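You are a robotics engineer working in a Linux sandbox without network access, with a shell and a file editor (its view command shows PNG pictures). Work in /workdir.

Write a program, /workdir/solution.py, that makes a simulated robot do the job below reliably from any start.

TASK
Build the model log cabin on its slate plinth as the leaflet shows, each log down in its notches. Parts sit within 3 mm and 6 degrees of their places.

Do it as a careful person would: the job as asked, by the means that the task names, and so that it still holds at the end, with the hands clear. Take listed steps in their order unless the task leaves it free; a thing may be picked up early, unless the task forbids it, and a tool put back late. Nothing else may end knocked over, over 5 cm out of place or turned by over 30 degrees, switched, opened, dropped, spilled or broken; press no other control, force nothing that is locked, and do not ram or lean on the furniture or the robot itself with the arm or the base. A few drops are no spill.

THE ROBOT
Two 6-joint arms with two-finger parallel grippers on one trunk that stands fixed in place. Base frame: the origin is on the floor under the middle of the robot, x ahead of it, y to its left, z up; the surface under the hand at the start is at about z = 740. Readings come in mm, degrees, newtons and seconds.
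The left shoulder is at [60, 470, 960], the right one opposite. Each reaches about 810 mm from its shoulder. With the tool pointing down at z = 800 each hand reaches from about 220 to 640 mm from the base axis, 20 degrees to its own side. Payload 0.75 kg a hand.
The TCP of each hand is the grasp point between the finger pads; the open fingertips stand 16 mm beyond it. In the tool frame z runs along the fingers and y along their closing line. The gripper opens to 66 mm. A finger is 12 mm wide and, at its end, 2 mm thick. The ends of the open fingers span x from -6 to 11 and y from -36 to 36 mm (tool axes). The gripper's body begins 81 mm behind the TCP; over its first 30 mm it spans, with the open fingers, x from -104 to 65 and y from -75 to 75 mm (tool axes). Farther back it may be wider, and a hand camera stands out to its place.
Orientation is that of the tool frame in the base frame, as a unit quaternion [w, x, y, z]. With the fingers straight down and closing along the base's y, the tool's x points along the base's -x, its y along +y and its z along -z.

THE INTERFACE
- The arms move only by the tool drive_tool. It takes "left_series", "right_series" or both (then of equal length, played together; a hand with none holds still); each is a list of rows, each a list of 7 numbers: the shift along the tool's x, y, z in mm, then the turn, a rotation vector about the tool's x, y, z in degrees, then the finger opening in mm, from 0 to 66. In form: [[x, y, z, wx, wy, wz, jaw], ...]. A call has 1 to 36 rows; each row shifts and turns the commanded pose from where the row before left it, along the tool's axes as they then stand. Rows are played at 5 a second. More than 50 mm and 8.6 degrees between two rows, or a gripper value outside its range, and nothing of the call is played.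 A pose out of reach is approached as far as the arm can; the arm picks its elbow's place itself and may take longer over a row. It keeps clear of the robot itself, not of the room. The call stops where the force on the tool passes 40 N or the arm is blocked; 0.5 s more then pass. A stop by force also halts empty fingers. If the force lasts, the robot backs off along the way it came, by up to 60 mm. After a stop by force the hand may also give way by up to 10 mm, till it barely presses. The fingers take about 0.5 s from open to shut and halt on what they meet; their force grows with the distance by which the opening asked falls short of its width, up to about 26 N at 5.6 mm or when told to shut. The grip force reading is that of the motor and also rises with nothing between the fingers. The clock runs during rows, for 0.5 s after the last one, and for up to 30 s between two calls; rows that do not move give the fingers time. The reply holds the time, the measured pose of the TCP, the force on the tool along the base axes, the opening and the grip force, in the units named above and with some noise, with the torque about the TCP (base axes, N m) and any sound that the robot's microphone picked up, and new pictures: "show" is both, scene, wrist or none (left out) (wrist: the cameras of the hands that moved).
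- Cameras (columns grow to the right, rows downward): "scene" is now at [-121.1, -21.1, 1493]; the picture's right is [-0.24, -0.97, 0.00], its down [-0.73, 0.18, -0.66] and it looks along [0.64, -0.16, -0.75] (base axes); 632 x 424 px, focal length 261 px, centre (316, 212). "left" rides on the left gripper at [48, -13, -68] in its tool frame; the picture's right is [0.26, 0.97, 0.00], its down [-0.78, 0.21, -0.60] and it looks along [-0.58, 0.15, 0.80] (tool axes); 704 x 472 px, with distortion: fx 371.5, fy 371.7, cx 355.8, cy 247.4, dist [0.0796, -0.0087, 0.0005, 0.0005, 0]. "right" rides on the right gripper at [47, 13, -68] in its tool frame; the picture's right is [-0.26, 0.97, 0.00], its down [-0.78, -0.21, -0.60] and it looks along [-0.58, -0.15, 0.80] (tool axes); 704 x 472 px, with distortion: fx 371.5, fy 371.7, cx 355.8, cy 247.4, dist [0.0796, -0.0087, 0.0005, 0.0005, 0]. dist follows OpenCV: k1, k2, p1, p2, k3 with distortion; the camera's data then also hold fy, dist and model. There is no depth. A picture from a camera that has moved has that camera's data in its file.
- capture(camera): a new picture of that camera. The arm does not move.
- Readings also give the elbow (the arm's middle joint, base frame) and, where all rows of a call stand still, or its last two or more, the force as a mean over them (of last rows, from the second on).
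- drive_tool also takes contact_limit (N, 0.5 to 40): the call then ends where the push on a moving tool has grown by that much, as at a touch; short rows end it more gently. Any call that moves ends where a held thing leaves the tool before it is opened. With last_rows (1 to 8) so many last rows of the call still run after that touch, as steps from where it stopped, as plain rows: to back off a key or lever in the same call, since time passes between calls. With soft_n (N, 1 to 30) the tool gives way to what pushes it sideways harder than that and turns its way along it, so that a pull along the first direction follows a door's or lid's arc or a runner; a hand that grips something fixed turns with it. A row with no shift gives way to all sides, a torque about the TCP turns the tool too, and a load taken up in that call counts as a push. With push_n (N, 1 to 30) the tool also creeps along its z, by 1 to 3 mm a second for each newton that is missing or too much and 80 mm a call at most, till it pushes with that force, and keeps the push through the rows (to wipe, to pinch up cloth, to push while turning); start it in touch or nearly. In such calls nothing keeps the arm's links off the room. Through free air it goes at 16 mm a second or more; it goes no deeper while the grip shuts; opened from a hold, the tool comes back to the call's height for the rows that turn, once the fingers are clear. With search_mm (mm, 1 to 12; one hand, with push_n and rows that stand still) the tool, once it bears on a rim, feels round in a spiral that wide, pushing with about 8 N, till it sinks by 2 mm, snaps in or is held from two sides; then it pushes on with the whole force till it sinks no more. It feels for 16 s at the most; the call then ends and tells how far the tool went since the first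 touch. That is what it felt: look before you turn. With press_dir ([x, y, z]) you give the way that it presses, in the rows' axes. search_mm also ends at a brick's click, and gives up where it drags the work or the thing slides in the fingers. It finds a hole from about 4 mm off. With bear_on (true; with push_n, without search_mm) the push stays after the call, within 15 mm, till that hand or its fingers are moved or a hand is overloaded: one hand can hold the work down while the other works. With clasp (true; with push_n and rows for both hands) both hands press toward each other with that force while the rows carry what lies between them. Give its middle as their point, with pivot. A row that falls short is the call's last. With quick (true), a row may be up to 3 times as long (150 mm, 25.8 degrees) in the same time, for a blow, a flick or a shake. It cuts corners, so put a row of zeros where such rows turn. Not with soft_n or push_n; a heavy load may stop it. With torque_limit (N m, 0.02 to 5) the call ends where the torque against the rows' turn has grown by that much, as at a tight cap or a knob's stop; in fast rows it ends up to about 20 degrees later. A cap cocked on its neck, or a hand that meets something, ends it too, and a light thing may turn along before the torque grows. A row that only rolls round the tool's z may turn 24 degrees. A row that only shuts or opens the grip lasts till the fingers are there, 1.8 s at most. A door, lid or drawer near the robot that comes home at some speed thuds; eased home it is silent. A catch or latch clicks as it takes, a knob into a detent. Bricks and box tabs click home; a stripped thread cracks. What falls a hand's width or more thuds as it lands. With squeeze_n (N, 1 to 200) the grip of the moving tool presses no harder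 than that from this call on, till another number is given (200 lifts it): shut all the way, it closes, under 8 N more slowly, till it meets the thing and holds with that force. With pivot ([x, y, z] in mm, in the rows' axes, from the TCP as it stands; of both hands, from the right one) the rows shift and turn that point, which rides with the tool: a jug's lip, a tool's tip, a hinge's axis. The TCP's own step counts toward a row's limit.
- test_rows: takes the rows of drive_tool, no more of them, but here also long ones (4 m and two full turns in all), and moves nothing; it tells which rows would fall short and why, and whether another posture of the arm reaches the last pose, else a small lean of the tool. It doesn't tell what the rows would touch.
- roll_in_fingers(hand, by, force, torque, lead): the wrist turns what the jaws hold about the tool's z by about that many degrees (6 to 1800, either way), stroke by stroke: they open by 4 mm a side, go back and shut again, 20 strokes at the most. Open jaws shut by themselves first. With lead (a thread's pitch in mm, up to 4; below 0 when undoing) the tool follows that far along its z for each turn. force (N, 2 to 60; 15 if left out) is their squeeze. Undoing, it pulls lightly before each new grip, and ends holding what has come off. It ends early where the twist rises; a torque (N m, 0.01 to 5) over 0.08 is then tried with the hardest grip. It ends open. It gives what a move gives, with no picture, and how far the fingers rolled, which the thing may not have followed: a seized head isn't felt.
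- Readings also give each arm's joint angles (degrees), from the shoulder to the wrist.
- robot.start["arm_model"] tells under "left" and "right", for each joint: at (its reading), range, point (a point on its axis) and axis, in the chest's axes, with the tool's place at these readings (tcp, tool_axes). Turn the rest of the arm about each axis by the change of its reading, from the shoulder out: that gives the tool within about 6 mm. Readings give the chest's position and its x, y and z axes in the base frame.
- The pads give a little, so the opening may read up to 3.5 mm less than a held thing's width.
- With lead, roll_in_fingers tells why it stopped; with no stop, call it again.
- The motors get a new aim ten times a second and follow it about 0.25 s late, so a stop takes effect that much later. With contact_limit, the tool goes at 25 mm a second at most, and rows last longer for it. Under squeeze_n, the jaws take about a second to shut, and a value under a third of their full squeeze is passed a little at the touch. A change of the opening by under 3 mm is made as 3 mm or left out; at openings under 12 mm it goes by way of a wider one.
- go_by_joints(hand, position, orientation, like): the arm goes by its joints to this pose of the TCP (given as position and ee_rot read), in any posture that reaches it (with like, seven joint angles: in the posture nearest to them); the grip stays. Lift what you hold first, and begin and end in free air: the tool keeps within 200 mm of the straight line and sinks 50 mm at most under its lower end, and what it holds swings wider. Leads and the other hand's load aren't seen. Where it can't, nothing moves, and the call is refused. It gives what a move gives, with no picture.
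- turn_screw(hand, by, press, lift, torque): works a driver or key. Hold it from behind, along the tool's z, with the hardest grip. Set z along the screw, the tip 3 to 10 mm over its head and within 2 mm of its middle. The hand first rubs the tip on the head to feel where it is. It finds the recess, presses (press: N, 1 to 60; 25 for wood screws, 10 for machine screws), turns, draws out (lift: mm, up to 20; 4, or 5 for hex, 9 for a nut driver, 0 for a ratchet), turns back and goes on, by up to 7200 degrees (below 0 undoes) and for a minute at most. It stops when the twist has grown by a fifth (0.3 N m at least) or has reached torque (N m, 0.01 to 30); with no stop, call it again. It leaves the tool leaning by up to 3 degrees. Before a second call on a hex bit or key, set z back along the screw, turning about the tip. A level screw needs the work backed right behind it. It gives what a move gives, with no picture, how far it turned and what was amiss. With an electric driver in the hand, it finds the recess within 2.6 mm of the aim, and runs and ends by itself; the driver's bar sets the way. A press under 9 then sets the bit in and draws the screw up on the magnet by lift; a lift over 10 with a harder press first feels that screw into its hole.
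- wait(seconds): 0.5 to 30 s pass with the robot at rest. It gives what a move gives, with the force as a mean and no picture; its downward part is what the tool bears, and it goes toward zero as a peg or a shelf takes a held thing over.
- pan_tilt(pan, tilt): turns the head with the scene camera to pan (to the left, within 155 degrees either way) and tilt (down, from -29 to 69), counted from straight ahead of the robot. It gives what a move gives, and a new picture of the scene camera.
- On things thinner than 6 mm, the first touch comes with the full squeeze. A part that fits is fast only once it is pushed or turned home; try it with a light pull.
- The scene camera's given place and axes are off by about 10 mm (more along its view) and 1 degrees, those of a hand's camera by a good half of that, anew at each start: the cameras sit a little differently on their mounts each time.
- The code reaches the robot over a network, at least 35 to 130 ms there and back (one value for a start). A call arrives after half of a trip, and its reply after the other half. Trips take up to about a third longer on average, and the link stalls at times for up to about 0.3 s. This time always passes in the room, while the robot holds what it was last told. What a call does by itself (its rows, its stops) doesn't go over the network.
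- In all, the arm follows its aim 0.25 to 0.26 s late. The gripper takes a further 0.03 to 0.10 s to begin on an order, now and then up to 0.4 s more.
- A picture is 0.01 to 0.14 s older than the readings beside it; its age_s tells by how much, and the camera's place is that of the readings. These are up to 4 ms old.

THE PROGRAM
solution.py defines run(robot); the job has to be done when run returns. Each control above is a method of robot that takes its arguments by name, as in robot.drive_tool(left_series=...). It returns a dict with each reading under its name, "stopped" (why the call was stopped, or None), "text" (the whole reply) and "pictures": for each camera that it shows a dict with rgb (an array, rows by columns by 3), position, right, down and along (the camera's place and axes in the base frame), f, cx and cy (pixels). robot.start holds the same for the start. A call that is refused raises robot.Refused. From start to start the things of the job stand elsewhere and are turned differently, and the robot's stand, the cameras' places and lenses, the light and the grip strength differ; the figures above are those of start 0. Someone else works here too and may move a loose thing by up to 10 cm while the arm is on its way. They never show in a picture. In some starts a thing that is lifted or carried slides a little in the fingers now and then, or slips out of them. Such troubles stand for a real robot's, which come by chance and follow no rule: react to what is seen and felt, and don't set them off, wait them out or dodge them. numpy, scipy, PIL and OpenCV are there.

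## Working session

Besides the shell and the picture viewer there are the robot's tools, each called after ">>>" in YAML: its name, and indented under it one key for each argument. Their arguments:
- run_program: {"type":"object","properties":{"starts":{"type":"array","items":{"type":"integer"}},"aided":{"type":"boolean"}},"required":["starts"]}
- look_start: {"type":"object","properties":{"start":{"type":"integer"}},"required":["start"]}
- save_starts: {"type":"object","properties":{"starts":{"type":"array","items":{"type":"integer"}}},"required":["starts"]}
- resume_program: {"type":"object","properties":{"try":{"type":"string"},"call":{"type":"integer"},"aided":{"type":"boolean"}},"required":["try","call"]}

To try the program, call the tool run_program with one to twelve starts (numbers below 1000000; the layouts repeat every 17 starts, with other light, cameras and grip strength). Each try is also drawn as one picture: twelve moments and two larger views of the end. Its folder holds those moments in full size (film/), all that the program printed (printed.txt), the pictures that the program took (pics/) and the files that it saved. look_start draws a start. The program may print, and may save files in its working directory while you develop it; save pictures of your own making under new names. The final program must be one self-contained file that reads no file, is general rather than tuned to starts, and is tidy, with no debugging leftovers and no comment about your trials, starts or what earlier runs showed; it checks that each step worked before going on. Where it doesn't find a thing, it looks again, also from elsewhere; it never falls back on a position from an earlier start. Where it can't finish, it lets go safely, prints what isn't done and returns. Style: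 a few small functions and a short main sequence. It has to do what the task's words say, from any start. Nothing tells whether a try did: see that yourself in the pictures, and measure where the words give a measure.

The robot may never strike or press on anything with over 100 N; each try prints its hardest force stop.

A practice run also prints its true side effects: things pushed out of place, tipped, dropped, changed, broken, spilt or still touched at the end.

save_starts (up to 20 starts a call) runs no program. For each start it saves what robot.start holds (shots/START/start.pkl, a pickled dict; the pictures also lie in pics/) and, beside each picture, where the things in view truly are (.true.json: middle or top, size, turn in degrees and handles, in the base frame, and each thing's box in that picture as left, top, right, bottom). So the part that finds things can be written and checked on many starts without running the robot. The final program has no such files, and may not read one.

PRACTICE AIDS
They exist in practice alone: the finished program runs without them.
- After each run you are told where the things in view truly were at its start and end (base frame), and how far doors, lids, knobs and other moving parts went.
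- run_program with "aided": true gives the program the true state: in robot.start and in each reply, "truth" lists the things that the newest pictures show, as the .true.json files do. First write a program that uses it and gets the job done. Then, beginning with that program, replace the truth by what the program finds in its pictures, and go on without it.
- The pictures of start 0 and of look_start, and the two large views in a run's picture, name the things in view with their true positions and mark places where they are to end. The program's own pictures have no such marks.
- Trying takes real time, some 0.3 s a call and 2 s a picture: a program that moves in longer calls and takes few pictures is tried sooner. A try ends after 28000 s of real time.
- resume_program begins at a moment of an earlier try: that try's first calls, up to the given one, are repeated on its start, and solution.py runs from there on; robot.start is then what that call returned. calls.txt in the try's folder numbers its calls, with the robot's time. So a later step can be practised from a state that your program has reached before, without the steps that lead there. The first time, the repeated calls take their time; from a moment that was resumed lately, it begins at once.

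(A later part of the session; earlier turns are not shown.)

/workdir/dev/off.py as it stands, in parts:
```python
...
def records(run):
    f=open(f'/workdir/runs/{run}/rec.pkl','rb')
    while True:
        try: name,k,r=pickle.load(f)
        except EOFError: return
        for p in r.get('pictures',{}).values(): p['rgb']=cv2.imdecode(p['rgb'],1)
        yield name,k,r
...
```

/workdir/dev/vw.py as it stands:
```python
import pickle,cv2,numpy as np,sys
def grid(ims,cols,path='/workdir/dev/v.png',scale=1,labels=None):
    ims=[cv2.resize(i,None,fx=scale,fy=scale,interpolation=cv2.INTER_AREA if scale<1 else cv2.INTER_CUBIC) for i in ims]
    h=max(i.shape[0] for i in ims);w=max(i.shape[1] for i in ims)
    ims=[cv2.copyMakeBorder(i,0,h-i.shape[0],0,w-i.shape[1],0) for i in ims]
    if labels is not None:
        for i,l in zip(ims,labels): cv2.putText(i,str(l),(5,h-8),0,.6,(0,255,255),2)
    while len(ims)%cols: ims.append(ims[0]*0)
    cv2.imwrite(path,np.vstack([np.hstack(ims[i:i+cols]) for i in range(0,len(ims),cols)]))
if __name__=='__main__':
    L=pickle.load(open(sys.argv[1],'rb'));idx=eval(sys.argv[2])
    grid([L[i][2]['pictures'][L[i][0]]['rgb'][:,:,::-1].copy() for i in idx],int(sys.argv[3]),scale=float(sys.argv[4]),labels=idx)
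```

>>> run_program:
  starts: [78,79,80,81,82,83,84,85,86]
  aided: true

```text
start 78: the program ran to its end; ended at 2900 s after 1953 calls; force stops 0; side effects: none; picture: runs/036_start78/film.png
truly, at the start (base frame, mm): cabin plinth middle [462.0, -230.0, 757.0], turned -92.0 degrees; short log middle [326.0, -445.0, 759.0], turned -91.0 degrees; long log middle [327.0, 143.0, 759.0], turned -89.0 degrees; short log middle [378.0, -446.0, 759.0], turned -91.0 degrees; long log middle [379.0, 144.0, 759.0], turned -89.0 degrees; short log middle [430.0, -447.0, 759.0], turned -91.0 degrees; long log middle [431.0, 144.0, 759.0], turned -89.0 degrees; short log middle [482.0, -449.0, 759.0], turned -91.0 degrees; long log middle [483.0, 145.0, 759.0], turned -89.0 degrees; short log middle [534.0, -450.0, 759.0], turned -91.0 degrees; long log middle [524.0, 175.0, 759.0], turned 90.0 degrees; short log middle [586.0, -451.0, 759.0], turned -91.0 degrees; long log middle [587.0, 146.0, 759.0], turned -89.0 degrees; gable middle [323.0, -599.0, 772.0], turned -91.0 degrees; gable middle [375.0, -600.0, 772.0], turned -91.0 degrees; long log middle [486.0, 10.0, 759.0], turned -173.0 degrees
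truly, at the end (base frame, mm): cabin plinth middle [462.0, -230.0, 757.0], turned -92.0 degrees; short log middle [472.0, -288.0, 767.0], turned 178.0 degrees; long log middle [514.0, -232.0, 777.0], turned -92.0 degrees; short log middle [476.0, -172.0, 767.0], turned 178.0 degrees; long log middle [434.0, -228.0, 777.0], turned 88.0 degrees; short log middle [472.0, -288.0, 787.0], turned 177.0 degrees; long log middle [515.0, -232.0, 797.0], turned -92.0 degrees; short log middle [477.0, -172.0, 787.0], turned 178.0 degrees; long log middle [434.0, -228.0, 797.0], turned 88.0 degrees; short log middle [472.0, -288.0, 806.0], turned 178.0 degrees; long log middle [515.0, -231.0, 816.0], turned 88.0 degrees; short log middle [476.0, -172.0, 806.0], turned 178.0 degrees; long log middle [434.0, -229.0, 816.0], turned -92.0 degrees; gable middle [476.0, -172.0, 839.0], turned -2.0 degrees; long log middle [474.0, -230.0, 851.0], turned 88.0 degrees; toy door middle [415.0, -227.0, 786.0], turned -92.0 degrees
Trouble: the left hand lost its part
The cabin is built.

start 79: the program ran to its end; ended at 2305 s after 1677 calls; force stops 0; side effects: none; picture: runs/036_start79/film.png
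truly, at the start (base frame, mm): cabin plinth middle [409.0, -223.0, 757.0], turned -169.0 degrees; short log middle [280.0, -438.0, 759.0], turned -90.0 degrees; long log middle [262.0, 171.0, 759.0], turned -90.0 degrees; short log middle [332.0, -438.0, 759.0], turned -90.0 degrees; long log middle [314.0, 171.0, 759.0], turned -90.0 degrees; short log middle [384.0, -438.0, 759.0], turned -90.0 degrees; long log middle [366.0, 170.0, 759.0], turned -90.0 degrees; short log middle [436.0, -438.0, 759.0], turned -90.0 degrees; long log middle [418.0, 170.0, 759.0], turned -90.0 degrees; short log middle [488.0, -438.0, 759.0], turned -90.0 degrees; long log middle [470.0, 170.0, 759.0], turned -90.0 degrees; short log middle [540.0, -438.0, 759.0], turned -90.0 degrees; long log middle [580.0, 166.0, 750.0], turned 82.0 degrees; gable middle [280.0, -592.0, 772.0], turned -90.0 degrees; gable middle [332.0, -592.0, 772.0], turned -90.0 degrees; long log middle [391.0, 48.0, 759.0], turned 0.0 degrees
truly, at the end (base frame, mm): cabin plinth middle [409.0, -223.0, 757.0], turned -169.0 degrees; short log middle [468.0, -224.0, 806.0], turned -79.0 degrees; long log middle [419.0, -274.0, 797.0], turned 10.0 degrees; short log middle [354.0, -245.0, 806.0], turned -80.0 degrees; long log middle [404.0, -196.0, 777.0], turned -169.0 degrees; short log middle [354.0, -245.0, 767.0], turned -79.0 degrees; long log middle [404.0, -195.0, 797.0], turned 10.0 degrees; short log middle [468.0, -224.0, 767.0], turned -80.0 degrees; long log middle [419.0, -274.0, 816.0], turned 10.0 degrees; short log middle [355.0, -245.0, 787.0], turned -80.0 degrees; long log middle [404.0, -195.0, 816.0], turned 10.0 degrees; short log middle [469.0, -224.0, 787.0], turned -80.0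 degrees; gable middle [354.0, -246.0, 839.0], turned 101.0 degrees; gable middle [469.0, -224.0, 839.0], turned -79.0 degrees; long log middle [419.0, -274.0, 777.0], turned -169.0 degrees; toy door middle [400.0, -177.0, 786.0], turned -169.0 degrees
Trouble: the fingers missed the short log
The cabin is built.

start 80: the program ran to its end; ended at 4959 s after 2500 calls; force stops 0; side effects: none; picture: runs/036_start80/film.png
truly, at the start (base frame, mm): cabin plinth middle [473.0, -310.0, 757.0], turned -95.0 degrees; short log middle [324.0, -535.0, 759.0], turned -91.0 degrees; long log middle [324.0, 88.0, 759.0], turned -92.0 degrees; short log middle [376.0, -536.0, 759.0], turned -91.0 degrees; long log middle [376.0, 86.0, 759.0], turned -92.0 degrees; short log middle [428.0, -536.0, 759.0], turned -91.0 degrees; long log middle [428.0, 84.0, 759.0], turned -92.0 degrees; short log middle [480.0, -537.0, 759.0], turned -91.0 degrees; long log middle [480.0, 82.0, 759.0], turned -92.0 degrees; short log middle [532.0, -538.0, 759.0], turned -91.0 degrees; long log middle [532.0, 79.0, 759.0], turned -92.0 degrees; short log middle [584.0, -538.0, 759.0], turned -91.0 degrees; long log middle [627.0, 75.0, 757.0], turned 56.0 degrees; gable middle [322.0, -689.0, 772.0], turned -91.0 degrees; gable middle [374.0, -690.0, 772.0], turned -91.0 degrees; long log middle [481.0, -38.0, 759.0], turned -174.0 degrees
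truly, at the end (base frame, mm): cabin plinth middle [473.0, -310.0, 757.0], turned -95.0 degrees; short log middle [489.0, -253.0, 807.0], turned -5.0 degrees; short log middle [481.0, -368.0, 767.0], turned -5.0 degrees; long log middle [525.0, -314.0, 777.0], turned -95.0 degrees; short log middle [490.0, -252.0, 767.0], turned -5.0 degrees; long log middle [524.0, -313.0, 797.0], turned -95.0 degrees; short log middle [479.0, -369.0, 787.0], turned -5.0 degrees; long log middle [445.0, -308.0, 797.0], turned -95.0 degrees; short log middle [489.0, -253.0, 787.0], turned -5.0 degrees; long log middle [525.0, -314.0, 817.0], turned -95.0 degrees; short log middle [480.0, -368.0, 807.0], turned -5.0 degrees; long log middle [445.0, -307.0, 817.0], turned -95.0 degrees; gable middle [480.0, -368.0, 840.0], turned -5.0 degrees; gable middle [490.0, -253.0, 840.0], turned 175.0 degrees; long log middle [445.0, -307.0, 777.0], turned -95.0 degrees; toy door middle [427.0, -305.0, 786.0], turned -95.0 degrees
Trouble: the right hand lost its part
Trouble: the left hand lost its part
Trouble: no long log is to be seen
Trouble: no long log is to be seen
Trouble: no long log is to be seen
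Trouble: no long log is to be seen
Not in place: long log, roof, chimney, flagpole

start 81: the program ran to its end; ended at 2268 s after 1633 calls; force stops 0; side effects: none; picture: runs/036_start81/film.png
truly, at the start (base frame, mm): cabin plinth middle [398.0, -229.0, 757.0], turned -91.0 degrees; short log middle [230.0, -438.0, 759.0], turned -90.0 degrees; long log middle [210.0, 176.0, 759.0], turned -91.0 degrees; short log middle [282.0, -438.0, 759.0], turned -90.0 degrees; long log middle [263.0, 218.0, 759.0], turned 100.0 degrees; short log middle [334.0, -438.0, 759.0], turned -90.0 degrees; long log middle [314.0, 174.0, 759.0], turned -91.0 degrees; short log middle [386.0, -438.0, 759.0], turned -90.0 degrees; long log middle [366.0, 173.0, 759.0], turned -91.0 degrees; short log middle [438.0, -438.0, 759.0], turned -90.0 degrees; long log middle [418.0, 172.0, 759.0], turned -91.0 degrees; short log middle [490.0, -438.0, 759.0], turned -90.0 degrees; long log middle [470.0, 171.0, 759.0], turned -91.0 degrees; gable middle [230.0, -592.0, 772.0], turned -90.0 degrees; gable middle [282.0, -592.0, 772.0], turned -90.0 degrees; long log middle [381.0, 50.0, 759.0], turned 172.0 degrees
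truly, at the end (base frame, mm): cabin plinth middle [398.0, -229.0, 757.0], turned -91.0 degrees; short log middle [412.0, -171.0, 806.0], turned -1.0 degrees; long log middle [411.0, -230.0, 851.0], turned 88.0 degrees; short log middle [409.0, -287.0, 806.0], turned 179.0 degrees; long log middle [370.0, -228.0, 797.0], turned 89.0 degrees; short log middle [412.0, -171.0, 787.0], turned 179.0 degrees; long log middle [370.0, -227.0, 777.0], turned -92.0 degrees; short log middle [409.0, -287.0, 787.0], turned 178.0 degrees; long log middle [450.0, -231.0, 797.0], turned -92.0 degrees; short log middle [409.0, -287.0, 767.0], turned 179.0 degrees; long log middle [450.0, -230.0, 816.0], turned 88.0 degrees; short log middle [413.0, -171.0, 767.0], turned 179.0 degrees; long log middle [370.0, -228.0, 816.0], turned -92.0 degrees; gable middle [412.0, -172.0, 839.0], turned -2.0 degrees; long log middle [451.0, -230.0, 777.0], turned -91.0 degrees; toy door middle [352.0, -227.0, 786.0], turned -91.0 degrees
Trouble: the long log is not where it was
The cabin is built.

start 82: the program ran to its end; ended at 2158 s after 1658 calls; force stops 0; side effects: none; picture: runs/036_start82/film.png
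truly, at the start (base frame, mm): cabin plinth middle [427.0, -117.0, 757.0], turned -88.0 degrees; short log middle [271.0, -355.0, 759.0], turned -86.0 degrees; long log middle [274.0, 250.0, 759.0], turned -87.0 degrees; short log middle [322.0, -352.0, 759.0], turned -86.0 degrees; long log middle [326.0, 253.0, 759.0], turned -87.0 degrees; short log middle [374.0, -348.0, 759.0], turned -86.0 degrees; long log middle [378.0, 256.0, 759.0], turned -87.0 degrees; short log middle [426.0, -344.0, 759.0], turned -86.0 degrees; long log middle [430.0, 259.0, 759.0], turned -87.0 degrees; short log middle [478.0, -341.0, 759.0], turned -86.0 degrees; long log middle [482.0, 262.0, 759.0], turned -87.0 degrees; short log middle [530.0, -337.0, 759.0], turned -86.0 degrees; long log middle [575.0, 265.0, 757.0], turned -57.0 degrees; gable middle [281.0, -509.0, 772.0], turned -86.0 degrees; gable middle [333.0, -505.0, 772.0], turned -86.0 degrees; long log middle [492.0, 134.0, 759.0], turned 1.0 degrees
truly, at the end (base frame, mm): cabin plinth middle [427.0, -117.0, 757.0], turned -88.0 degrees; long log middle [480.0, -115.0, 777.0], turned 92.0 degrees; short log middle [441.0, -175.0, 806.0], turned -178.0 degrees; long log middle [479.0, -115.0, 797.0], turned 92.0 degrees; short log middle [442.0, -175.0, 767.0], turned -178.0 degrees; long log middle [479.0, -116.0, 816.0], turned 92.0 degrees; short log middle [441.0, -175.0, 787.0], turned -179.0 degrees; long log middle [400.0, -119.0, 816.0], turned -88.0 degrees; short log middle [437.0, -59.0, 787.0], turned -178.0 degrees; long log middle [399.0, -118.0, 797.0], turned -88.0 degrees; short log middle [437.0, -59.0, 767.0], turned -178.0 degrees; long log middle [400.0, -118.0, 777.0], turned -88.0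 degrees; toy door middle [381.0, -119.0, 786.0], turned -87.0 degrees; cabin roof middle [439.0, -118.0, 857.0], turned -88.0 degrees; toy chimney middle [441.0, -170.0, 899.0], turned 92.0 degrees; toy flagpole middle [352.0, -23.0, 823.0], turned -117.0 degrees
The cabin is built.

start 83: the program ran to its end; ended at 2170 s after 1654 calls; force stops 0; side effects: none; picture: runs/036_start83/film.png
truly, at the start (base frame, mm): cabin plinth middle [382.0, -184.0, 757.0], turned 6.0 degrees; short log middle [280.0, -438.0, 759.0], turned -90.0 degrees; long log middle [272.0, 145.0, 759.0], turned -87.0 degrees; short log middle [332.0, -438.0, 759.0], turned -90.0 degrees; long log middle [324.0, 148.0, 759.0], turned -87.0 degrees; short log middle [384.0, -438.0, 759.0], turned -90.0 degrees; long log middle [376.0, 150.0, 759.0], turned -87.0 degrees; short log middle [436.0, -438.0, 759.0], turned -90.0 degrees; long log middle [427.0, 153.0, 759.0], turned -87.0 degrees; short log middle [488.0, -438.0, 759.0], turned -90.0 degrees; long log middle [479.0, 155.0, 759.0], turned -87.0 degrees; short log middle [540.0, -438.0, 759.0], turned -90.0 degrees; long log middle [564.0, 161.0, 758.0], turned 126.0 degrees; gable middle [280.0, -592.0, 772.0], turned -90.0 degrees; gable middle [332.0, -592.0, 772.0], turned -90.0 degrees; long log middle [461.0, 41.0, 759.0], turned -3.0 degrees
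truly, at the end (base frame, mm): cabin plinth middle [382.0, -184.0, 757.0], turned 6.0 degrees; short log middle [322.0, -178.0, 806.0], turned -84.0 degrees; long log middle [376.0, -132.0, 777.0], turned -174.0 degrees; long log middle [384.0, -212.0, 777.0], turned -174.0 degrees; long log middle [375.0, -132.0, 797.0], turned -173.0 degrees; short log middle [323.0, -178.0, 767.0], turned -85.0 degrees; long log middle [377.0, -132.0, 816.0], turned -174.0 degrees; long log middle [384.0, -212.0, 816.0], turned 6.0 degrees; short log middle [322.0, -178.0, 787.0], turned -84.0 degrees; long log middle [380.0, -172.0, 851.0], turned 6.0 degrees; gable middle [322.0, -178.0, 839.0], turned 96.0 degrees; long log middle [384.0, -211.0, 797.0], turned 6.0 degrees; toy door middle [387.0, -230.0, 786.0], turned 6.0 degrees; cabin roof middle [380.0, -172.0, 857.0], turned 6.0 degrees; toy chimney middle [431.0, -166.0, 899.0], turned -174.0 degrees; toy flagpole middle [293.0, -266.0, 823.0], turned -53.0 degrees
The cabin is built.

start 84: the program ran to its end; ended at 2054 s after 1567 calls; force stops 0; side effects: none; picture: runs/036_start84/film.png
truly, at the start (base frame, mm): cabin plinth middle [447.0, -215.0, 757.0], turned -97.0 degrees; short log middle [278.0, -434.0, 759.0], turned -94.0 degrees; long log middle [270.0, 148.0, 759.0], turned -87.0 degrees; short log middle [330.0, -437.0, 759.0], turned -94.0 degrees; long log middle [322.0, 150.0, 759.0], turned -87.0 degrees; short log middle [382.0, -441.0, 759.0], turned -94.0 degrees; long log middle [374.0, 152.0, 759.0], turned -87.0 degrees; short log middle [434.0, -444.0, 759.0], turned -94.0 degrees; long log middle [426.0, 155.0, 759.0], turned -87.0 degrees; short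 log middle [486.0, -447.0, 759.0], turned -94.0 degrees; long log middle [478.0, 157.0, 759.0], turned -87.0 degrees; short log middle [538.0, -450.0, 759.0], turned -94.0 degrees; long log middle [530.0, 159.0, 759.0], turned -87.0 degrees; gable middle [269.0, -588.0, 772.0], turned -94.0 degrees; gable middle [320.0, -591.0, 772.0], turned -94.0 degrees; long log middle [405.0, 32.0, 759.0], turned 3.0 degrees
truly, at the end (base frame, mm): cabin plinth middle [447.0, -215.0, 757.0], turned -97.0 degrees; short log middle [465.0, -159.0, 806.0], turned 173.0 degrees; long log middle [419.0, -212.0, 777.0], turned -97.0 degrees; short log middle [452.0, -274.0, 806.0], turned 173.0 degrees; long log middle [498.0, -221.0, 797.0], turned -97.0 degrees; short log middle [452.0, -273.0, 767.0], turned 173.0 degrees; long log middle [418.0, -211.0, 797.0], turned -96.0 degrees; short log middle [465.0, -158.0, 767.0], turned 174.0 degrees; short log middle [452.0, -274.0, 787.0], turned 174.0 degrees; long log middle [419.0, -212.0, 816.0], turned -97.0 degrees; short log middle [465.0, -159.0, 787.0], turned 174.0 degrees; long log middle [459.0, -215.0, 851.0], turned -96.0 degrees; gable middle [466.0, -159.0, 839.0], turned 173.0 degrees; long log middle [499.0, -220.0, 777.0], turned 83.0 degrees; toy door middle [401.0, -210.0, 786.0], turned -97.0 degrees; cabin roof middle [459.0, -216.0, 858.0], turned -97.0 degrees
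The cabin is built.

start 85: the program ran to its end; ended at 2733 s after 1888 calls; force stops 0; side effects: none; picture: runs/036_start85/film.png
truly, at the start (base frame, mm): cabin plinth middle [436.0, -211.0, 757.0], turned -85.0 degrees; short log middle [278.0, -443.0, 759.0], turned -92.0 degrees; long log middle [269.0, 149.0, 759.0], turned -89.0 degrees; short log middle [330.0, -445.0, 759.0], turned -92.0 degrees; long log middle [323.0, 109.0, 759.0], turned 80.0 degrees; short log middle [382.0, -447.0, 759.0], turned -92.0 degrees; long log middle [373.0, 150.0, 759.0], turned -89.0 degrees; short log middle [433.0, -450.0, 759.0], turned -92.0 degrees; long log middle [425.0, 150.0, 759.0], turned -89.0 degrees; short log middle [485.0, -452.0, 759.0], turned -92.0 degrees; long log middle [477.0, 151.0, 759.0], turned -89.0 degrees; short log middle [537.0, -454.0, 759.0], turned -92.0 degrees; long log middle [529.0, 151.0, 759.0], turned -89.0 degrees; gable middle [271.0, -597.0, 772.0], turned -92.0 degrees; gable middle [323.0, -599.0, 772.0], turned -92.0 degrees; long log middle [475.0, 32.0, 759.0], turned -177.0 degrees
truly, at the end (base frame, mm): cabin plinth middle [436.0, -211.0, 757.0], turned -85.0 degrees; short log middle [443.0, -153.0, 806.0], turned -174.0 degrees; long log middle [408.0, -214.0, 777.0], turned -85.0 degrees; short log middle [443.0, -153.0, 787.0], turned -174.0 degrees; long log middle [487.0, -206.0, 777.0], turned 95.0 degrees; short log middle [442.0, -153.0, 767.0], turned -174.0 degrees; short log middle [453.0, -268.0, 767.0], turned -175.0 degrees; long log middle [408.0, -214.0, 797.0], turned 95.0 degrees; short log middle [454.0, -268.0, 787.0], turned -175.0 degrees; short log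 middle [454.0, -269.0, 806.0], turned -175.0 degrees; long log middle [408.0, -214.0, 816.0], turned 95.0 degrees; gable middle [454.0, -269.0, 839.0], turned 6.0 degrees; gable middle [443.0, -153.0, 839.0], turned -174.0 degrees; toy door middle [390.0, -216.0, 786.0], turned -85.0 degrees; cabin roof middle [448.0, -210.0, 857.0], turned -84.0 degrees; toy chimney middle [453.0, -261.0, 899.0], turned -174.0 degrees
Trouble: the fingers missed the short log
Trouble: a flagpole is out of place
The cabin is built.

start 86: the program ran to its end; ended at 2534 s after 1775 calls; force stops 0; side effects: none; picture: runs/036_start86/film.png
truly, at the start (base frame, mm): cabin plinth middle [416.0, -189.0, 757.0], turned -5.0 degrees; short log middle [270.0, -458.0, 759.0], turned -88.0 degrees; long log middle [261.0, 145.0, 759.0], turned -85.0 degrees; short log middle [322.0, -456.0, 759.0], turned -88.0 degrees; long log middle [313.0, 149.0, 759.0], turned -85.0 degrees; short log middle [374.0, -455.0, 759.0], turned -88.0 degrees; long log middle [365.0, 154.0, 759.0], turned -85.0 degrees; short log middle [426.0, -453.0, 759.0], turned -88.0 degrees; long log middle [417.0, 159.0, 759.0], turned -85.0 degrees; short log middle [478.0, -451.0, 759.0], turned -88.0 degrees; long log middle [468.0, 164.0, 759.0], turned -85.0 degrees; short log middle [530.0, -449.0, 759.0], turned -88.0 degrees; long log middle [520.0, 168.0, 759.0], turned -85.0 degrees; gable middle [276.0, -612.0, 772.0], turned -88.0 degrees; gable middle [327.0, -610.0, 772.0], turned -88.0 degrees; long log middle [402.0, 35.0, 759.0], turned 5.0 degrees
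truly, at the end (base frame, mm): cabin plinth middle [416.0, -189.0, 757.0], turned -5.0 degrees; short log middle [359.0, -172.0, 806.0], turned 85.0 degrees; long log middle [420.0, -137.0, 777.0], turned 175.0 degrees; long log middle [420.0, -136.0, 797.0], turned 175.0 degrees; short log middle [360.0, -172.0, 787.0], turned 85.0 degrees; long log middle [414.0, -217.0, 797.0], turned 175.0 degrees; long log middle [420.0, -136.0, 816.0], turned -4.0 degrees; short log middle [359.0, -171.0, 767.0], turned 85.0 degrees; long log middle [414.0, -216.0, 816.0], turned 175.0 degrees; long log middle [417.0, -177.0, 851.0], turned 175.0 degrees; gable middle [360.0, -171.0, 839.0], turned -95.0 degrees; long log middle [414.0, -216.0, 777.0], turned -5.0 degrees; toy door middle [412.0, -235.0, 786.0], turned -5.0 degrees; cabin roof middle [417.0, -176.0, 857.0], turned -5.0 degrees; toy chimney middle [469.0, -181.0, 899.0], turned -5.0 degrees; toy flagpole middle [313.0, -252.0, 823.0], turned -59.0 degrees
Trouble: the fingers missed the short log
Trouble: the right hand lost its part
The cabin is built.
```

```bash
cd /workdir && export OMP_NUM_THREADS=1 OPENBLAS_NUM_THREADS=1; python dev/score.py 036; grep -n "TROUBLE\|^plan\|^pass\|^survey\|^STEP" runs/036_start80/out.txt | cut -c1-210 | sed -n '1,200p' | grep -v "^[0-9]*:survey" | cut -c1-130
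```

```text
036_start78 L10 END [] call 1953 | retries [] | straightened 19 | passes 6
   MINE 0.3 0.9 1.0 0.5 0.6 0.5 0.8 0.8 0.2 0.7 0.6 0.4 1.0 0.8 0.7 0.2 0.4 0.3 0.3
   TRUE 0.6 0.7 0.6 1.1 0.6 0.9 0.7 1.1 0.8 0.9 1.2 0.7 - 1.1 1.1 0.8 - - - | yaw<=1 tilt<=0
   6:left hand lost its part call 733
036_start79 L11 END [] call 1677 | retries [] | straightened 19 | passes 4
   MINE 0.9 0.3 0.5 0.8 0.9 0.4 1.1 0.7 0.8 0.7 1.2 0.6 0.6 0.5 0.2 0.6 0.5 1.1 0.3
   TRUE 1.3 0.4 0.6 0.6 1.3 0.8 0.6 0.8 1.4 0.7 0.8 1.0 - 1.1 1.2 0.7 - - - | yaw<=1 tilt<=0
   8:fingers missed short log call 699
036_start80 L12 END ['long log', 'roof', 'chimney', 'flagpole'] call 2500 | retries [] | straightened 15 | passes 3
   MINE 0.5 0.8 0.9 1.1 1.4 0.6 1.9 0.5 0.9 0.6 0.6 0.4 0.5 0.7 0.7 - - - -
   TRUE 1.2 1.4 0.7 0.7 1.3 1.4 2.0 0.6 0.9 1.4 0.7 0.7 - 0.9 0.4 - - - - | yaw<=0 tilt<=0
   2:right hand lost its part call 254 ; 10:left hand lost its part call 963 ; 15:no long log is to be seen call 1680 ; 15:no long log is to be seen call 1952 ; 15:no long log is to be seen call 2223 ; 15:no long log is to be seen call 2494
036_start81 L13 END [] call 1633 | retries [] | straightened 19 | passes 2
   MINE 0.9 0.2 0.3 0.7 0.6 0.3 1.0 0.2 0.7 1.4 1.4 0.5 0.5 0.4 0.6 0.7 1.7 2.0 1.9
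   TRUE 0.5 1.7 0.7 1.6 0.5 0.8 1.2 0.6 0.7 1.0 0.8 0.8 - 1.3 1.4 1.2 - - - | yaw<=1 tilt<=0
   3:long log is not where it was call 301
036_start82 L14 END [] call 1658 | retries [] | straightened 19 | passes 4
   MINE 0.6 0.6 0.5 1.5 0.6 0.8 0.2 0.5 0.8 0.3 0.5 1.3 0.7 0.9 1.0 1.4 0.9 1.2 0.7
   TRUE 0.9 0.6 0.7 0.9 0.7 0.6 0.6 0.4 0.9 0.8 1.1 1.5 - 1.9 1.7 2.6 - - - | yaw<=1 tilt<=0
036_start83 L15 END [] call 1654 | retries [16] | straightened 19 | passes 3
   MINE 0.2 0.8 0.3 0.7 0.4 0.5 1.1 1.0 0.9 1.0 0.5 0.3 0.4 0.5 1.0 0.5 1.0 0.8 0.6
   TRUE 0.9 0.4 0.6 1.0 0.9 1.1 1.6 1.2 1.6 1.2 0.8 1.2 - 1.1 1.4 1.0 - - - | yaw<=1 tilt<=0
036_start84 L16 END [] call 1567 | retries [] | straightened 19 | passes 3
   MINE 1.0 0.3 1.6 0.1 0.5 0.3 1.3 1.1 0.7 0.7 1.0 0.7 0.5 0.4 0.8 0.4 0.5 0.6 0.8
   TRUE 1.1 1.6 1.4 0.6 0.4 1.3 1.2 1.5 0.7 1.4 1.3 0.8 - 1.0 1.0 1.6 - - - | yaw<=1 tilt<=0
036_start85 L0 END [] call 1888 | retries [] | straightened 20 | passes 4
   MINE 0.4 0.3 1.8 0.7 0.8 0.6 0.8 0.3 0.4 0.5 0.8 0.4 0.4 0.7 0.7 1.2 0.4 0.4 0.4
   TRUE 0.6 1.5 1.4 0.7 0.8 0.9 0.9 0.7 1.6 1.1 0.8 0.9 - 1.8 1.3 1.0 - - - | yaw<=1 tilt<=0
   5:fingers missed short log call 462 ; 18:a flagpole is out of place call 1687
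036_start86 L1 END [] call 1775 | retries [7] | straightened 19 | passes 3
   MINE 0.4 0.6 0.7 0.7 0.8 0.6 0.5 0.6 0.7 0.4 0.1 0.9 0.3 1.3 0.4 0.5 1.2 0.9 0.4
   TRUE 0.9 0.8 0.7 0.9 0.9 0.8 1.0 0.6 1.5 0.8 1.1 1.1 - 1.3 1.4 0.7 - - - | yaw<=1 tilt<=0
   5:fingers missed short log call 444 ; 16:right hand lost its part call 1428
49:STEP 0 short log call 81 time 193.1 cpu 70 07:36:49
50:plan right short log [ 381.05 -539.08  758.65] cost 2.1 grip 5 jaw 36 [-12.02  30.94 116.99  -1.18  30.32  79.5 ] [-0. -0. -1.]
118:STEP 1 short log call 153 time 304.8 cpu 80 07:38:43
119:plan right short log [ 433.26 -539.91  758.65] cost 2.1 grip 4 jaw 36 [-10.38  36.84 105.2   -1.22  36.21  81.02] [-0. -0. -1.
188:STEP 2 long log call 225 time 389.4 cpu 87 07:40:04
189:plan right long log [330.87  86.19 758.65] cost 2.9 grip 2 jaw 36 [ 63.67  70.4   39.74   5.29  55.06 -26.12] [ 0.01  0.26 -0.
238:TROUBLE the right hand lost its part call 254 
295:STEP 2 long log call 345 time 610.6 cpu 151 07:44:07
296:plan right long log [305.75  88.09 758.65] cost 3.1 grip 6 jaw 36 [ 65.57  66.99  47.03   5.73  51.29 152.81] [ 0.    0.26 -0.
299:plan right long log [383.12  83.94 758.65] cost 3.7 grip 0 jaw 36 [ 56.48  67.3   49.74  22.06  37.87 -45.48] [ 0.02  0.5  -0.
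369:STEP 3 long log call 424 time 742.7 cpu 163 07:46:12
370:plan right long log [487.69 -41.07 758.65] cost 4.6 grip 0 jaw 36 [ 53.7   62.64  59.27 -35.35  40.56  70.79] [ 0.5   0.05 -0.
442:STEP 4 short log call 499 time 835.4 cpu 169 07:48:04
443:plan right short log [ 485.21 -540.38  758.65] cost 1.1 grip 4 jaw 36 [-9.1  43.22 92.41 -1.25 42.61 82.28] [-0. -0. -1.] cant
513:STEP 5 short log call 573 time 921.9 cpu 175 07:49:29
514:plan right short log [ 536.93 -541.12  758.65] cost 1.1 grip 5 jaw 36 [-8.14 50.37 78.07 -1.26 49.81 83.52] [-0. -0. -1.] cant
589:STEP 6 long log call 651 time 1009.7 cpu 180 07:50:53
590:plan right long log [435.54  81.59 758.65] cost 5.2 grip 0 jaw 36 [ 52.07  74.78  34.34  21.04  46.71 -46.35] [ 0.02  0.5  -0.
660:STEP 7 long log call 725 time 1102.1 cpu 186 07:52:25
661:plan right long log [487.78  79.2  758.65] cost 10.9 grip 80 jaw 36 [ 47.41  71.84  40.53  19.31  40.57 -53.54] [ 0.13  0.49 -
724:STEP 8 short log call 791 time 1186.7 cpu 191 07:53:46
725:plan right short log [ 588.56 -541.68  758.65] cost 1.1 grip 4 jaw 36 [-7.35 58.85 61.03 -1.27 58.37 84.15] [-0. -0. -1.] cant
795:STEP 9 short log call 865 time 1271.8 cpu 196 07:55:09
796:plan right short log [ 328.9  -538.35  758.65] cost 1.2 grip 5 jaw 36 [-14.3   25.44 127.97  -1.1   24.84  77.06] [-0. -0. -1.
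864:STEP 10 long log call 936 time 1353.5 cpu 201 07:56:31
865:plan left long log [305.64  87.76 759.09] cost 11.9 grip 54 jaw 36 [-62.03  53.    73.79   4.19  52.79  30.71] [-0. -0. -1.] c
891:pass cost 13.6 grip 2 [ -39.53   57.94   86.81 -100.59   67.86   15.85] [49.22 38.67 95.87 88.54 33.25 11.07] [359.01  10.79 8
915:TROUBLE the left hand lost its part call 963 
1128:STEP 10 long log call 1237 time 2100.4 cpu 659 08:17:17
1129:plan left long log [539.37  76.99 758.65] cost 13.8 grip 46 jaw 36 [ -33.41   67.99   44.76  -10.97   59.92 -111.62] [-0.01 -
1155:pass cost 15.4 grip 3 [ -33.55   71.1    63.44 -100.76   89.52   81.39] [ 42.16  46.93  86.39  91.67  44.44 -59.91] [419.99  
1228:STEP 11 long log call 1347 time 2273.8 cpu 664 08:20:46
1229:plan left long log [633.86  72.2  757.12] cost 31.6 grip 54 jaw 27 [-39.19  73.92  39.2    1.14  30.41  87.83] [ 0.45 -0.38 -
1263:pass cost 13.1 grip 4 [-40.03  66.08  73.34 -96.91  78.27  11.94] [46.16 38.85 95.98 87.09 40.55 17.13] [358.86 -10.97 853.99
1335:STEP 12 door call 1460 time 2407.6 cpu 669 08:23:48
1336:plan right door [423.17 -94.51 749.3 ] cost 2.3 grip 0 jaw 49 [ 44.29  48.82  73.46   6.9   49.26 132.79] [ 0.01  0.17 -0.98]
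1408:STEP 13 gable call 1538 time 2498.7 cpu 674 08:25:45
1409:plan right gable [ 326.58 -692.29  749.3 ] cost 0.9 grip 5 jaw 35 [-40.48  31.83 112.17  -0.63  34.36  50.28] [-0. -0. -1.] c
1472:STEP 14 gable call 1606 time 2579.0 cpu 678 08:27:20
1473:plan right gable [ 378.96 -693.2   749.3 ] cost 1.8 grip 1 jaw 35 [-46.32  49.72  84.78  20.93  67.97  32.91] [ 0.01  0.5  -0
1542:STEP 15 long log call 1680 time 2674.4 cpu 683 08:29:14
1543:TROUBLE no long log is to be seen call 1680 
1741:STEP 15 long log call 1952 time 3400.7 cpu 1073 08:48:29
1742:TROUBLE no long log is to be seen call 1952 
1940:STEP 15 long log call 2223 time 4160.9 cpu 1461 09:07:35
1941:TROUBLE no long log is to be seen call 2223 
2139:STEP 15 long log call 2494 time 4918.1 cpu 1833 09:28:53
2140:TROUBLE no long log is to be seen call 2494 
```

View /workdir/runs/036_start80/film.png

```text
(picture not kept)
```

```bash
cd /workdir && export OMP_NUM_THREADS=1 OPENBLAS_NUM_THREADS=1; sed -n '864,918p' runs/036_start80/out.txt | cut -c1-170; cat > dev/t83.py <<'EOF'
import sys;sys.path.insert(0,'/workdir/dev')
from off import *
run=sys.argv[1];a,b=map(int,sys.argv[2:4]);name=sys.argv[4]
for i,(n,k,r) in enumerate(records(run)):
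    if a<=i<=b:
        t=[(np.round(x['centre']).tolist(),x['yaw'],x['tilt']) for x in r.get('truth',[]) if name in x['name'] and eval(sys.argv[5],dict(x=x['centre'][0],y=x['centre'][1],z=x['centre'][2]))]
        if n=='capture':
            if t: print(i,'capture',k['camera'],t)
        elif 'left_finger_gap' in r and i<=int(sys.argv[6]): print(i,n[:5],[h[0] for h in k if 'series' in h],len(k.get('left_series',k.get('right_series',[]))),'t',r['time'],'L',r['left_position'],r['left_finger_gap'],r['left_grip_force'],'R',r['right_position'],r['right_finger_gap'],r['stopped'],[ (kk,v) for kk,v in r.items() if 'sound' in kk or 'heard' in kk])
    if i>b: break
EOF
python dev/t83.py 036_start80 938 1240 'long log' 'x<420 and y>-200' 965
```

```text
STEP 10 long log call 936 time 1353.5 cpu 201 07:56:31
plan left long log [305.64  87.76 759.09] cost 11.9 grip 54 jaw 36 [-62.03  53.    73.79   4.19  52.79  30.71] [-0. -0. -1.] cant 0
  sides long log [0.81 0.78 0.78 0.6 ] [-5.6  -4.41 -4.27 -4.67] [-0.71 -1.   -0.71  0.  ] 0
  seen 0.81 [ 0.44  0.52  0.   -0.    0.   -0.08] call 940
    slack [0. 1. 0.] [ 0.01 -0.46 -0.53  0.06 -0.04  0.11] [304.63  48.45 829.75]
    slack [0. 1. 0.] [-0.01 -0.49 -0.58  0.03 -0.07 -0.04] [304.3   49.42 827.16]
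    creep 13.7 -> 27.9 owed 0.0 [ 0.07  0.62 -0.    0.01  0.01 -0.07]
    creep 9.8 -> 18.3 owed 0.0 [-0.7   1.7  -0.    0.15  0.21 -0.06]
    creep 8.0 -> 11.3 owed 0.0 [-0.28  0.39 -0.    0.13  0.24  0.04]
    creep 8.0 -> 2.9 owed 0.0 [-0.27  0.27 -0.    0.11  0.28 -0.02]
    creep 2.9 -> -1.1 owed 0.0 [ 0.69 -0.33  0.   -0.15  0.04 -0.19]
    creep 6.6 -> 11.5 owed 0.0 [ 0.87 -0.43  0.   -0.32 -0.09 -0.23]
    creep 4.0 -> 7.9 owed 0.0 [ 0.82 -0.63  0.   -0.33 -0.08 -0.09]
    creep 3.0 -> 5.4 owed 0.0 [ 0.59 -0.54  0.   -0.33 -0.07 -0.11]
    creep 3.0 -> 1.6 owed 0.0 [-0.22  0.16 -0.    0.14  0.29  0.09]
    creep 1.6 -> 0.7 owed 0.7 [-0.6   0.45 -0.    0.3   0.46  0.15]
  gap 18.9 19.7
    slack [-0. -1. -0.] [ 0.09 -1.39 -0.39 -0.14  0.16  0.26] [306.13  47.77 768.67]
    slack [-0. -1. -0.] [ 0.09 -1.65 -0.39 -0.14  0.16  0.26] [306.13  47.77 768.67]
    slack [-0. -1. -0.] [ 0.07 -1.85 -0.54 -0.1   0.13  0.3 ] [305.81  48.56 768.58]
    slack [-0. -1. -0.] [ 0.09 -2.   -0.41 -0.13  0.    0.32] [306.11  47.87 770.07]
    creep 3.0 -> 4.7 owed 0.0 [ 0.28 -0.42  0.   -0.16 -0.02 -0.05]
    creep 3.0 -> 1.8 owed 0.0 [ 0.67 -1.14  0.   -0.39 -0.11  0.05]
    creep 1.8 -> 0.2 owed 0.0 [ 0.82 -1.4   0.   -0.38 -0.28 -0.01]
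    creep 25.0 -> 19.0 owed 0.0 [ 0.12 -0.4   0.   -0.25 -0.13 -0.1 ]
    creep 19.0 -> -0.2 owed 0.0 [-0.48  0.48  0.   -0.37 -0.05  0.05]
  seating inf direct inf onward 8.0
pass cost 13.6 grip 2 [ -39.53   57.94   86.81 -100.59   67.86   15.85] [49.22 38.67 95.87 88.54 33.25 11.07] [359.01  10.79 847.44]
STOPPED time: 1383.1
left_position: [229.3, 42.9, 881.9]
left_ee_rot: [-0.207, 0.421, 0.823, -0.318]
left_wrist_force: [0.3, -0.3, 1.5]
left_ft_torque: [-0.01, -0.14, -0.07]
left_finger_gap: 0.0
left_grip_force: 25.5
left_joint angles: [50.8, 31.5, 0.0, 90.8, 46.3, 73.5, -23.7]
left_elbow: [190.9, 308.8, 1185.0]
right_position: [340.0, -320.3, 980.4]
right_ee_rot: [0.003, 0.0, 1.0, 0.001]
right_wrist_force: [1.9, 0.3, 0.0]
right_ft_torque: [0.09, -0.04, 0.05]
right_finger_gap: 65.8
right_grip_force: 0.1
right_joint angles: [28.2, -5.9, 0.0, 112.2, -0.1, 73.4, 28.1]
right_elbow: [85.2, -456.0, 1265.2]
left joints allow a turn about the tool's z of: [150.0, -190.0]
chest position: [0.2, -0.0, 960.1]
chest axes: [[1.0, 0.0, 0.0], [0.0, 1.0, 0.0], [0.0, 0.0, 1.0]]
head pan, tilt: [-8.4, 44.3]
heard: thud
stopped in row 12 (left hand): the held thing left the tool; the commanded pose is now the measured one
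TROUBLE the left hand lost its part call 963 
    resync right [ 0.07 -0.79 -0.46  0.06  0.31  0.05]
    slack [ 1. -0. -0.] [ 0.17 -1.16 -0.06 -0.28 -0.13  0.21] [242.14  39.13 893.58]
    slack [ 1. -0. -0.] [ 0.27 -1.14 -0.1  -0.28 -0.13  0.18] [242.14  39.33 893.57]
939 drive ['l'] 17 t 1360.4 L [297.8, 48.3, 826.8] 36.0 0.1 R [340.0, -320.3, 980.4] 65.8 None []
940 capture left [([299.0, 90.0, 759.0], -90.0, 134)]
941 drive ['l'] 1 t 1361.5 L [298.3, 47.1, 826.9] 36.0 0.1 R [340.0, -320.3, 980.4] 65.8 None []
942 drive ['l'] 1 t 1362.3 L [298.0, 48.1, 824.3] 36.0 0.1 R [340.0, -320.3, 980.4] 65.8 None []
943 drive ['l'] 2 t 1363.2 L [299.3, 46.0, 813.1] 36.0 0.0 R [340.0, -320.3, 980.4] 65.8 None []
944 drive ['l'] 2 t 1364.2 L [299.9, 44.9, 803.5] 36.0 0.1 R [340.0, -320.3, 980.4] 65.8 None []
945 drive ['l'] 2 t 1365.2 L [299.4, 46.2, 796.5] 36.0 0.0 R [340.0, -320.3, 980.4] 65.8 None []
946 drive ['l'] 2 t 1366.1 L [299.3, 46.3, 788.1] 36.0 0.1 R [340.0, -320.3, 980.4] 65.8 None []
947 drive ['l'] 1 t 1366.9 L [298.4, 46.9, 784.1] 36.0 0.0 R [340.0, -320.3, 980.4] 65.8 None []
948 drive ['l'] 1 t 1367.6 L [298.2, 47.0, 776.7] 36.0 0.1 R [340.0, -320.3, 980.4] 65.8 None []
949 drive ['l'] 1 t 1368.4 L [298.2, 47.2, 773.1] 36.0 0.1 R [340.0, -320.3, 980.4] 65.8 None []
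950 drive ['l'] 1 t 1369.2 L [298.4, 47.1, 770.5] 36.0 0.1 R [340.0, -320.3, 980.4] 65.8 None []
951 drive ['l'] 1 t 1369.9 L [299.0, 46.4, 766.8] 36.0 0.0 R [340.0, -320.3, 980.4] 65.8 None []
952 drive ['l'] 1 t 1370.7 L [299.3, 46.1, 765.9] 36.0 0.0 R [340.0, -320.3, 980.4] 65.8 None []
953 drive ['l'] 2 t 1371.8 L [299.3, 46.1, 765.8] 18.9 33.1 R [340.0, -320.3, 980.4] 65.8 None []
954 drive ['l'] 1 t 1372.6 L [299.1, 46.3, 765.8] 18.9 33.0 R [340.0, -320.3, 980.4] 65.8 None []
955 drive ['l'] 1 t 1373.4 L [299.1, 46.3, 765.8] 18.9 33.3 R [340.0, -320.3, 980.4] 65.8 None []
956 drive ['l'] 1 t 1374.1 L [298.8, 47.1, 765.7] 18.9 32.6 R [340.0, -320.3, 980.4] 65.8 None []
957 drive ['l'] 1 t 1374.9 L [299.1, 46.4, 767.2] 18.9 33.3 R [340.0, -320.3, 980.4] 65.8 None []
958 drive ['l'] 1 t 1375.6 L [299.1, 46.5, 769.5] 18.9 32.8 R [340.0, -320.3, 980.4] 65.8 None []
959 drive ['l'] 1 t 1376.4 L [298.8, 47.2, 772.4] 18.9 32.7 R [340.0, -320.3, 980.4] 65.8 None []
960 drive ['l'] 1 t 1377.1 L [298.7, 47.5, 774.0] 18.9 33.4 R [340.0, -320.3, 980.4] 65.8 None []
961 drive ['l'] 4 t 1378.5 L [299.6, 46.5, 796.8] 18.9 33.0 R [340.0, -320.3, 980.4] 65.8 None []
962 drive ['l'] 3 t 1379.7 L [300.4, 45.6, 816.1] 18.9 33.3 R [340.0, -320.3, 980.4] 65.8 None []
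963 drive ['l'] 25 t 1383.1 L [229.3, 42.9, 881.9] 0.0 25.5 R [340.0, -320.3, 980.4] 65.8 stopped in row 12 (left hand): the held thing left the tool; the commanded pose is now the measured one [('heard', 'thud')]
964 drive ['r'] 2 t 1384.0 L [229.2, 43.0, 881.8] 0.0 26.4 R [340.0, -320.3, 980.3] 65.8 None []
965 go_by [] 0 t 1384.8 L [229.2, 43.0, 881.8] 0.0 25.9 R [340.0, -320.3, 980.4] 65.8 None []
981 capture right [([182.0, 28.0, 56.0], -55.0, 0)]
983 capture right [([182.0, 28.0, 56.0], -55.0, 0)]
985 capture right [([182.0, 28.0, 56.0], -55.0, 0)]
987 capture right [([182.0, 28.0, 56.0], -55.0, 0)]
989 capture right [([182.0, 28.0, 56.0], -55.0, 0)]
991 capture right [([182.0, 28.0, 56.0], -55.0, 0)]
993 capture right [([182.0, 28.0, 56.0], -55.0, 0)]
995 capture right [([182.0, 28.0, 56.0], -55.0, 0)]
997 capture right [([182.0, 28.0, 56.0], -55.0, 0)]
999 capture right [([182.0, 28.0, 56.0], -55.0, 0)]
1004 capture right [([182.0, 28.0, 56.0], -55.0, 0)]
1006 capture right [([182.0, 28.0, 56.0], -55.0, 0)]
1008 capture right [([182.0, 28.0, 56.0], -55.0, 0)]
1010 capture right [([182.0, 28.0, 56.0], -55.0, 0)]
1012 capture right [([182.0, 28.0, 56.0], -55.0, 0)]
1014 capture right [([182.0, 28.0, 56.0], -55.0, 0)]
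1017 capture left [([182.0, 28.0, 56.0], -55.0, 0)]
1019 capture left [([182.0, 28.0, 56.0], -55.0, 0)]
1021 capture left [([182.0, 28.0, 56.0], -55.0, 0)]
1023 capture left [([182.0, 28.0, 56.0], -55.0, 0)]
1026 capture right [([182.0, 28.0, 56.0], -55.0, 0)]
1028 capture right [([182.0, 28.0, 56.0], -55.0, 0)]
1030 capture right [([182.0, 28.0, 56.0], -55.0, 0)]
1032 capture right [([182.0, 28.0, 56.0], -55.0, 0)]
1034 capture right [([182.0, 28.0, 56.0], -55.0, 0)]
1036 capture right [([182.0, 28.0, 56.0], -55.0, 0)]
1038 capture right [([182.0, 28.0, 56.0], -55.0, 0)]
1040 capture right [([182.0, 28.0, 56.0], -55.0, 0)]
1042 capture right [([182.0, 28.0, 56.0], -55.0, 0)]
1044 capture right [([182.0, 28.0, 56.0], -55.0, 0)]
1046 capture right [([182.0, 28.0, 56.0], -55.0, 0)]
1048 capture right [([182.0, 28.0, 56.0], -55.0, 0)]
1050 capture right [([182.0, 28.0, 56.0], -55.0, 0)]
1053 capture left [([182.0, 28.0, 56.0], -55.0, 0)]
1055 capture right [([182.0, 28.0, 56.0], -55.0, 0)]
1057 capture right [([182.0, 28.0, 56.0], -55.0, 0)]
1059 capture right [([182.0, 28.0, 56.0], -55.0, 0)]
1061 capture right [([182.0, 28.0, 56.0], -55.0, 0)]
1063 capture right [([182.0, 28.0, 56.0], -55.0, 0)]
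1066 capture right [([182.0, 28.0, 56.0], -55.0, 0)]
1068 capture right [([182.0, 28.0, 56.0], -55.0, 0)]
1071 capture left [([182.0, 28.0, 56.0], -55.0, 0)]
1073 capture left [([182.0, 28.0, 56.0], -55.0, 0)]
1075 capture left [([182.0, 28.0, 56.0], -55.0, 0)]
1078 capture right [([182.0, 28.0, 56.0], -55.0, 0)]
1080 capture right [([182.0, 28.0, 56.0], -55.0, 0)]
1082 capture right [([182.0, 28.0, 56.0], -55.0, 0)]
1084 capture right [([182.0, 28.0, 56.0], -55.0, 0)]
1086 capture right [([182.0, 28.0, 56.0], -55.0, 0)]
1088 capture right [([182.0, 28.0, 56.0], -55.0, 0)]
1090 capture right [([182.0, 28.0, 56.0], -55.0, 0)]
1092 capture right [([182.0, 28.0, 56.0], -55.0, 0)]
1094 capture right [([182.0, 28.0, 56.0], -55.0, 0)]
1096 capture right [([182.0, 28.0, 56.0], -55.0, 0)]
1098 capture right [([182.0, 28.0, 56.0], -55.0, 0)]
1100 capture right [([182.0, 28.0, 56.0], -55.0, 0)]
1102 capture right [([182.0, 28.0, 56.0], -55.0, 0)]
1105 capture right [([182.0, 28.0, 56.0], -55.0, 0)]
1108 capture left [([182.0, 28.0, 56.0], -55.0, 0)]
1110 capture left [([182.0, 28.0, 56.0], -55.0, 0)]
1112 capture right [([182.0, 28.0, 56.0], -55.0, 0)]
1114 capture right [([182.0, 28.0, 56.0], -55.0, 0)]
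1116 capture right [([182.0, 28.0, 56.0], -55.0, 0)]
1118 capture right [([182.0, 28.0, 56.0], -55.0, 0)]
1120 capture right [([182.0, 28.0, 56.0], -55.0, 0)]
1122 capture right [([182.0, 28.0, 56.0], -55.0, 0)]
1124 capture left [([182.0, 28.0, 56.0], -55.0, 0)]
1127 capture right [([182.0, 28.0, 56.0], -55.0, 0)]
1130 capture left [([182.0, 28.0, 56.0], -55.0, 0)]
1132 capture left [([182.0, 28.0, 56.0], -55.0, 0)]
1134 capture left [([182.0, 28.0, 56.0], -55.0, 0)]
1136 capture left [([182.0, 28.0, 56.0], -55.0, 0)]
1138 capture left [([182.0, 28.0, 56.0], -55.0, 0)]
1140 capture left [([182.0, 28.0, 56.0], -55.0, 0)]
1143 capture right [([182.0, 28.0, 56.0], -55.0, 0)]
1145 capture right [([182.0, 28.0, 56.0], -55.0, 0)]
1147 capture right [([182.0, 28.0, 56.0], -55.0, 0)]
1149 capture right [([182.0, 28.0, 56.0], -55.0, 0)]
1151 capture right [([182.0, 28.0, 56.0], -55.0, 0)]
1153 capture right [([182.0, 28.0, 56.0], -55.0, 0)]
1155 capture right [([182.0, 28.0, 56.0], -55.0, 0)]
1157 capture right [([182.0, 28.0, 56.0], -55.0, 0)]
1159 capture right [([182.0, 28.0, 56.0], -55.0, 0)]
1161 capture right [([182.0, 28.0, 56.0], -55.0, 0)]
1163 capture right [([182.0, 28.0, 56.0], -55.0, 0)]
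1166 capture left [([182.0, 28.0, 56.0], -55.0, 0)]
1168 capture left [([182.0, 28.0, 56.0], -55.0, 0)]
1170 capture left [([182.0, 28.0, 56.0], -55.0, 0)]
1172 capture right [([182.0, 28.0, 56.0], -55.0, 0)]
1174 capture right [([182.0, 28.0, 56.0], -55.0, 0)]
1176 capture right [([182.0, 28.0, 56.0], -55.0, 0)]
1178 capture right [([182.0, 28.0, 56.0], -55.0, 0)]
1180 capture right [([182.0, 28.0, 56.0], -55.0, 0)]
1182 capture right [([182.0, 28.0, 56.0], -55.0, 0)]
1184 capture right [([182.0, 28.0, 56.0], -55.0, 0)]
1186 capture left [([182.0, 28.0, 56.0], -55.0, 0)]
1189 capture right [([182.0, 28.0, 56.0], -55.0, 0)]
1191 capture left [([182.0, 28.0, 56.0], -55.0, 0)]
1193 capture left [([182.0, 28.0, 56.0], -55.0, 0)]
1195 capture left [([182.0, 28.0, 56.0], -55.0, 0)]
1198 capture left [([182.0, 28.0, 56.0], -55.0, 0)]
1201 capture right [([182.0, 28.0, 56.0], -55.0, 0)]
1203 capture right [([182.0, 28.0, 56.0], -55.0, 0)]
1205 capture right [([182.0, 28.0, 56.0], -55.0, 0)]
1207 capture right [([182.0, 28.0, 56.0], -55.0, 0)]
1209 capture right [([182.0, 28.0, 56.0], -55.0, 0)]
1211 capture right [([182.0, 28.0, 56.0], -55.0, 0)]
1213 capture right [([182.0, 28.0, 56.0], -55.0, 0)]
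1215 capture right [([182.0, 28.0, 56.0], -55.0, 0)]
1217 capture right [([182.0, 28.0, 56.0], -55.0, 0)]
1219 capture right [([182.0, 28.0, 56.0], -55.0, 0)]
1221 capture right [([182.0, 28.0, 56.0], -55.0, 0)]
1223 capture right [([182.0, 28.0, 56.0], -55.0, 0)]
1225 capture right [([182.0, 28.0, 56.0], -55.0, 0)]
1228 capture right [([182.0, 28.0, 56.0], -55.0, 0)]
1230 capture right [([182.0, 28.0, 56.0], -55.0, 0)]
1233 capture left [([182.0, 28.0, 56.0], -55.0, 0)]
1235 capture left [([182.0, 28.0, 56.0], -55.0, 0)]
1237 capture left [([182.0, 28.0, 56.0], -55.0, 0)]
```

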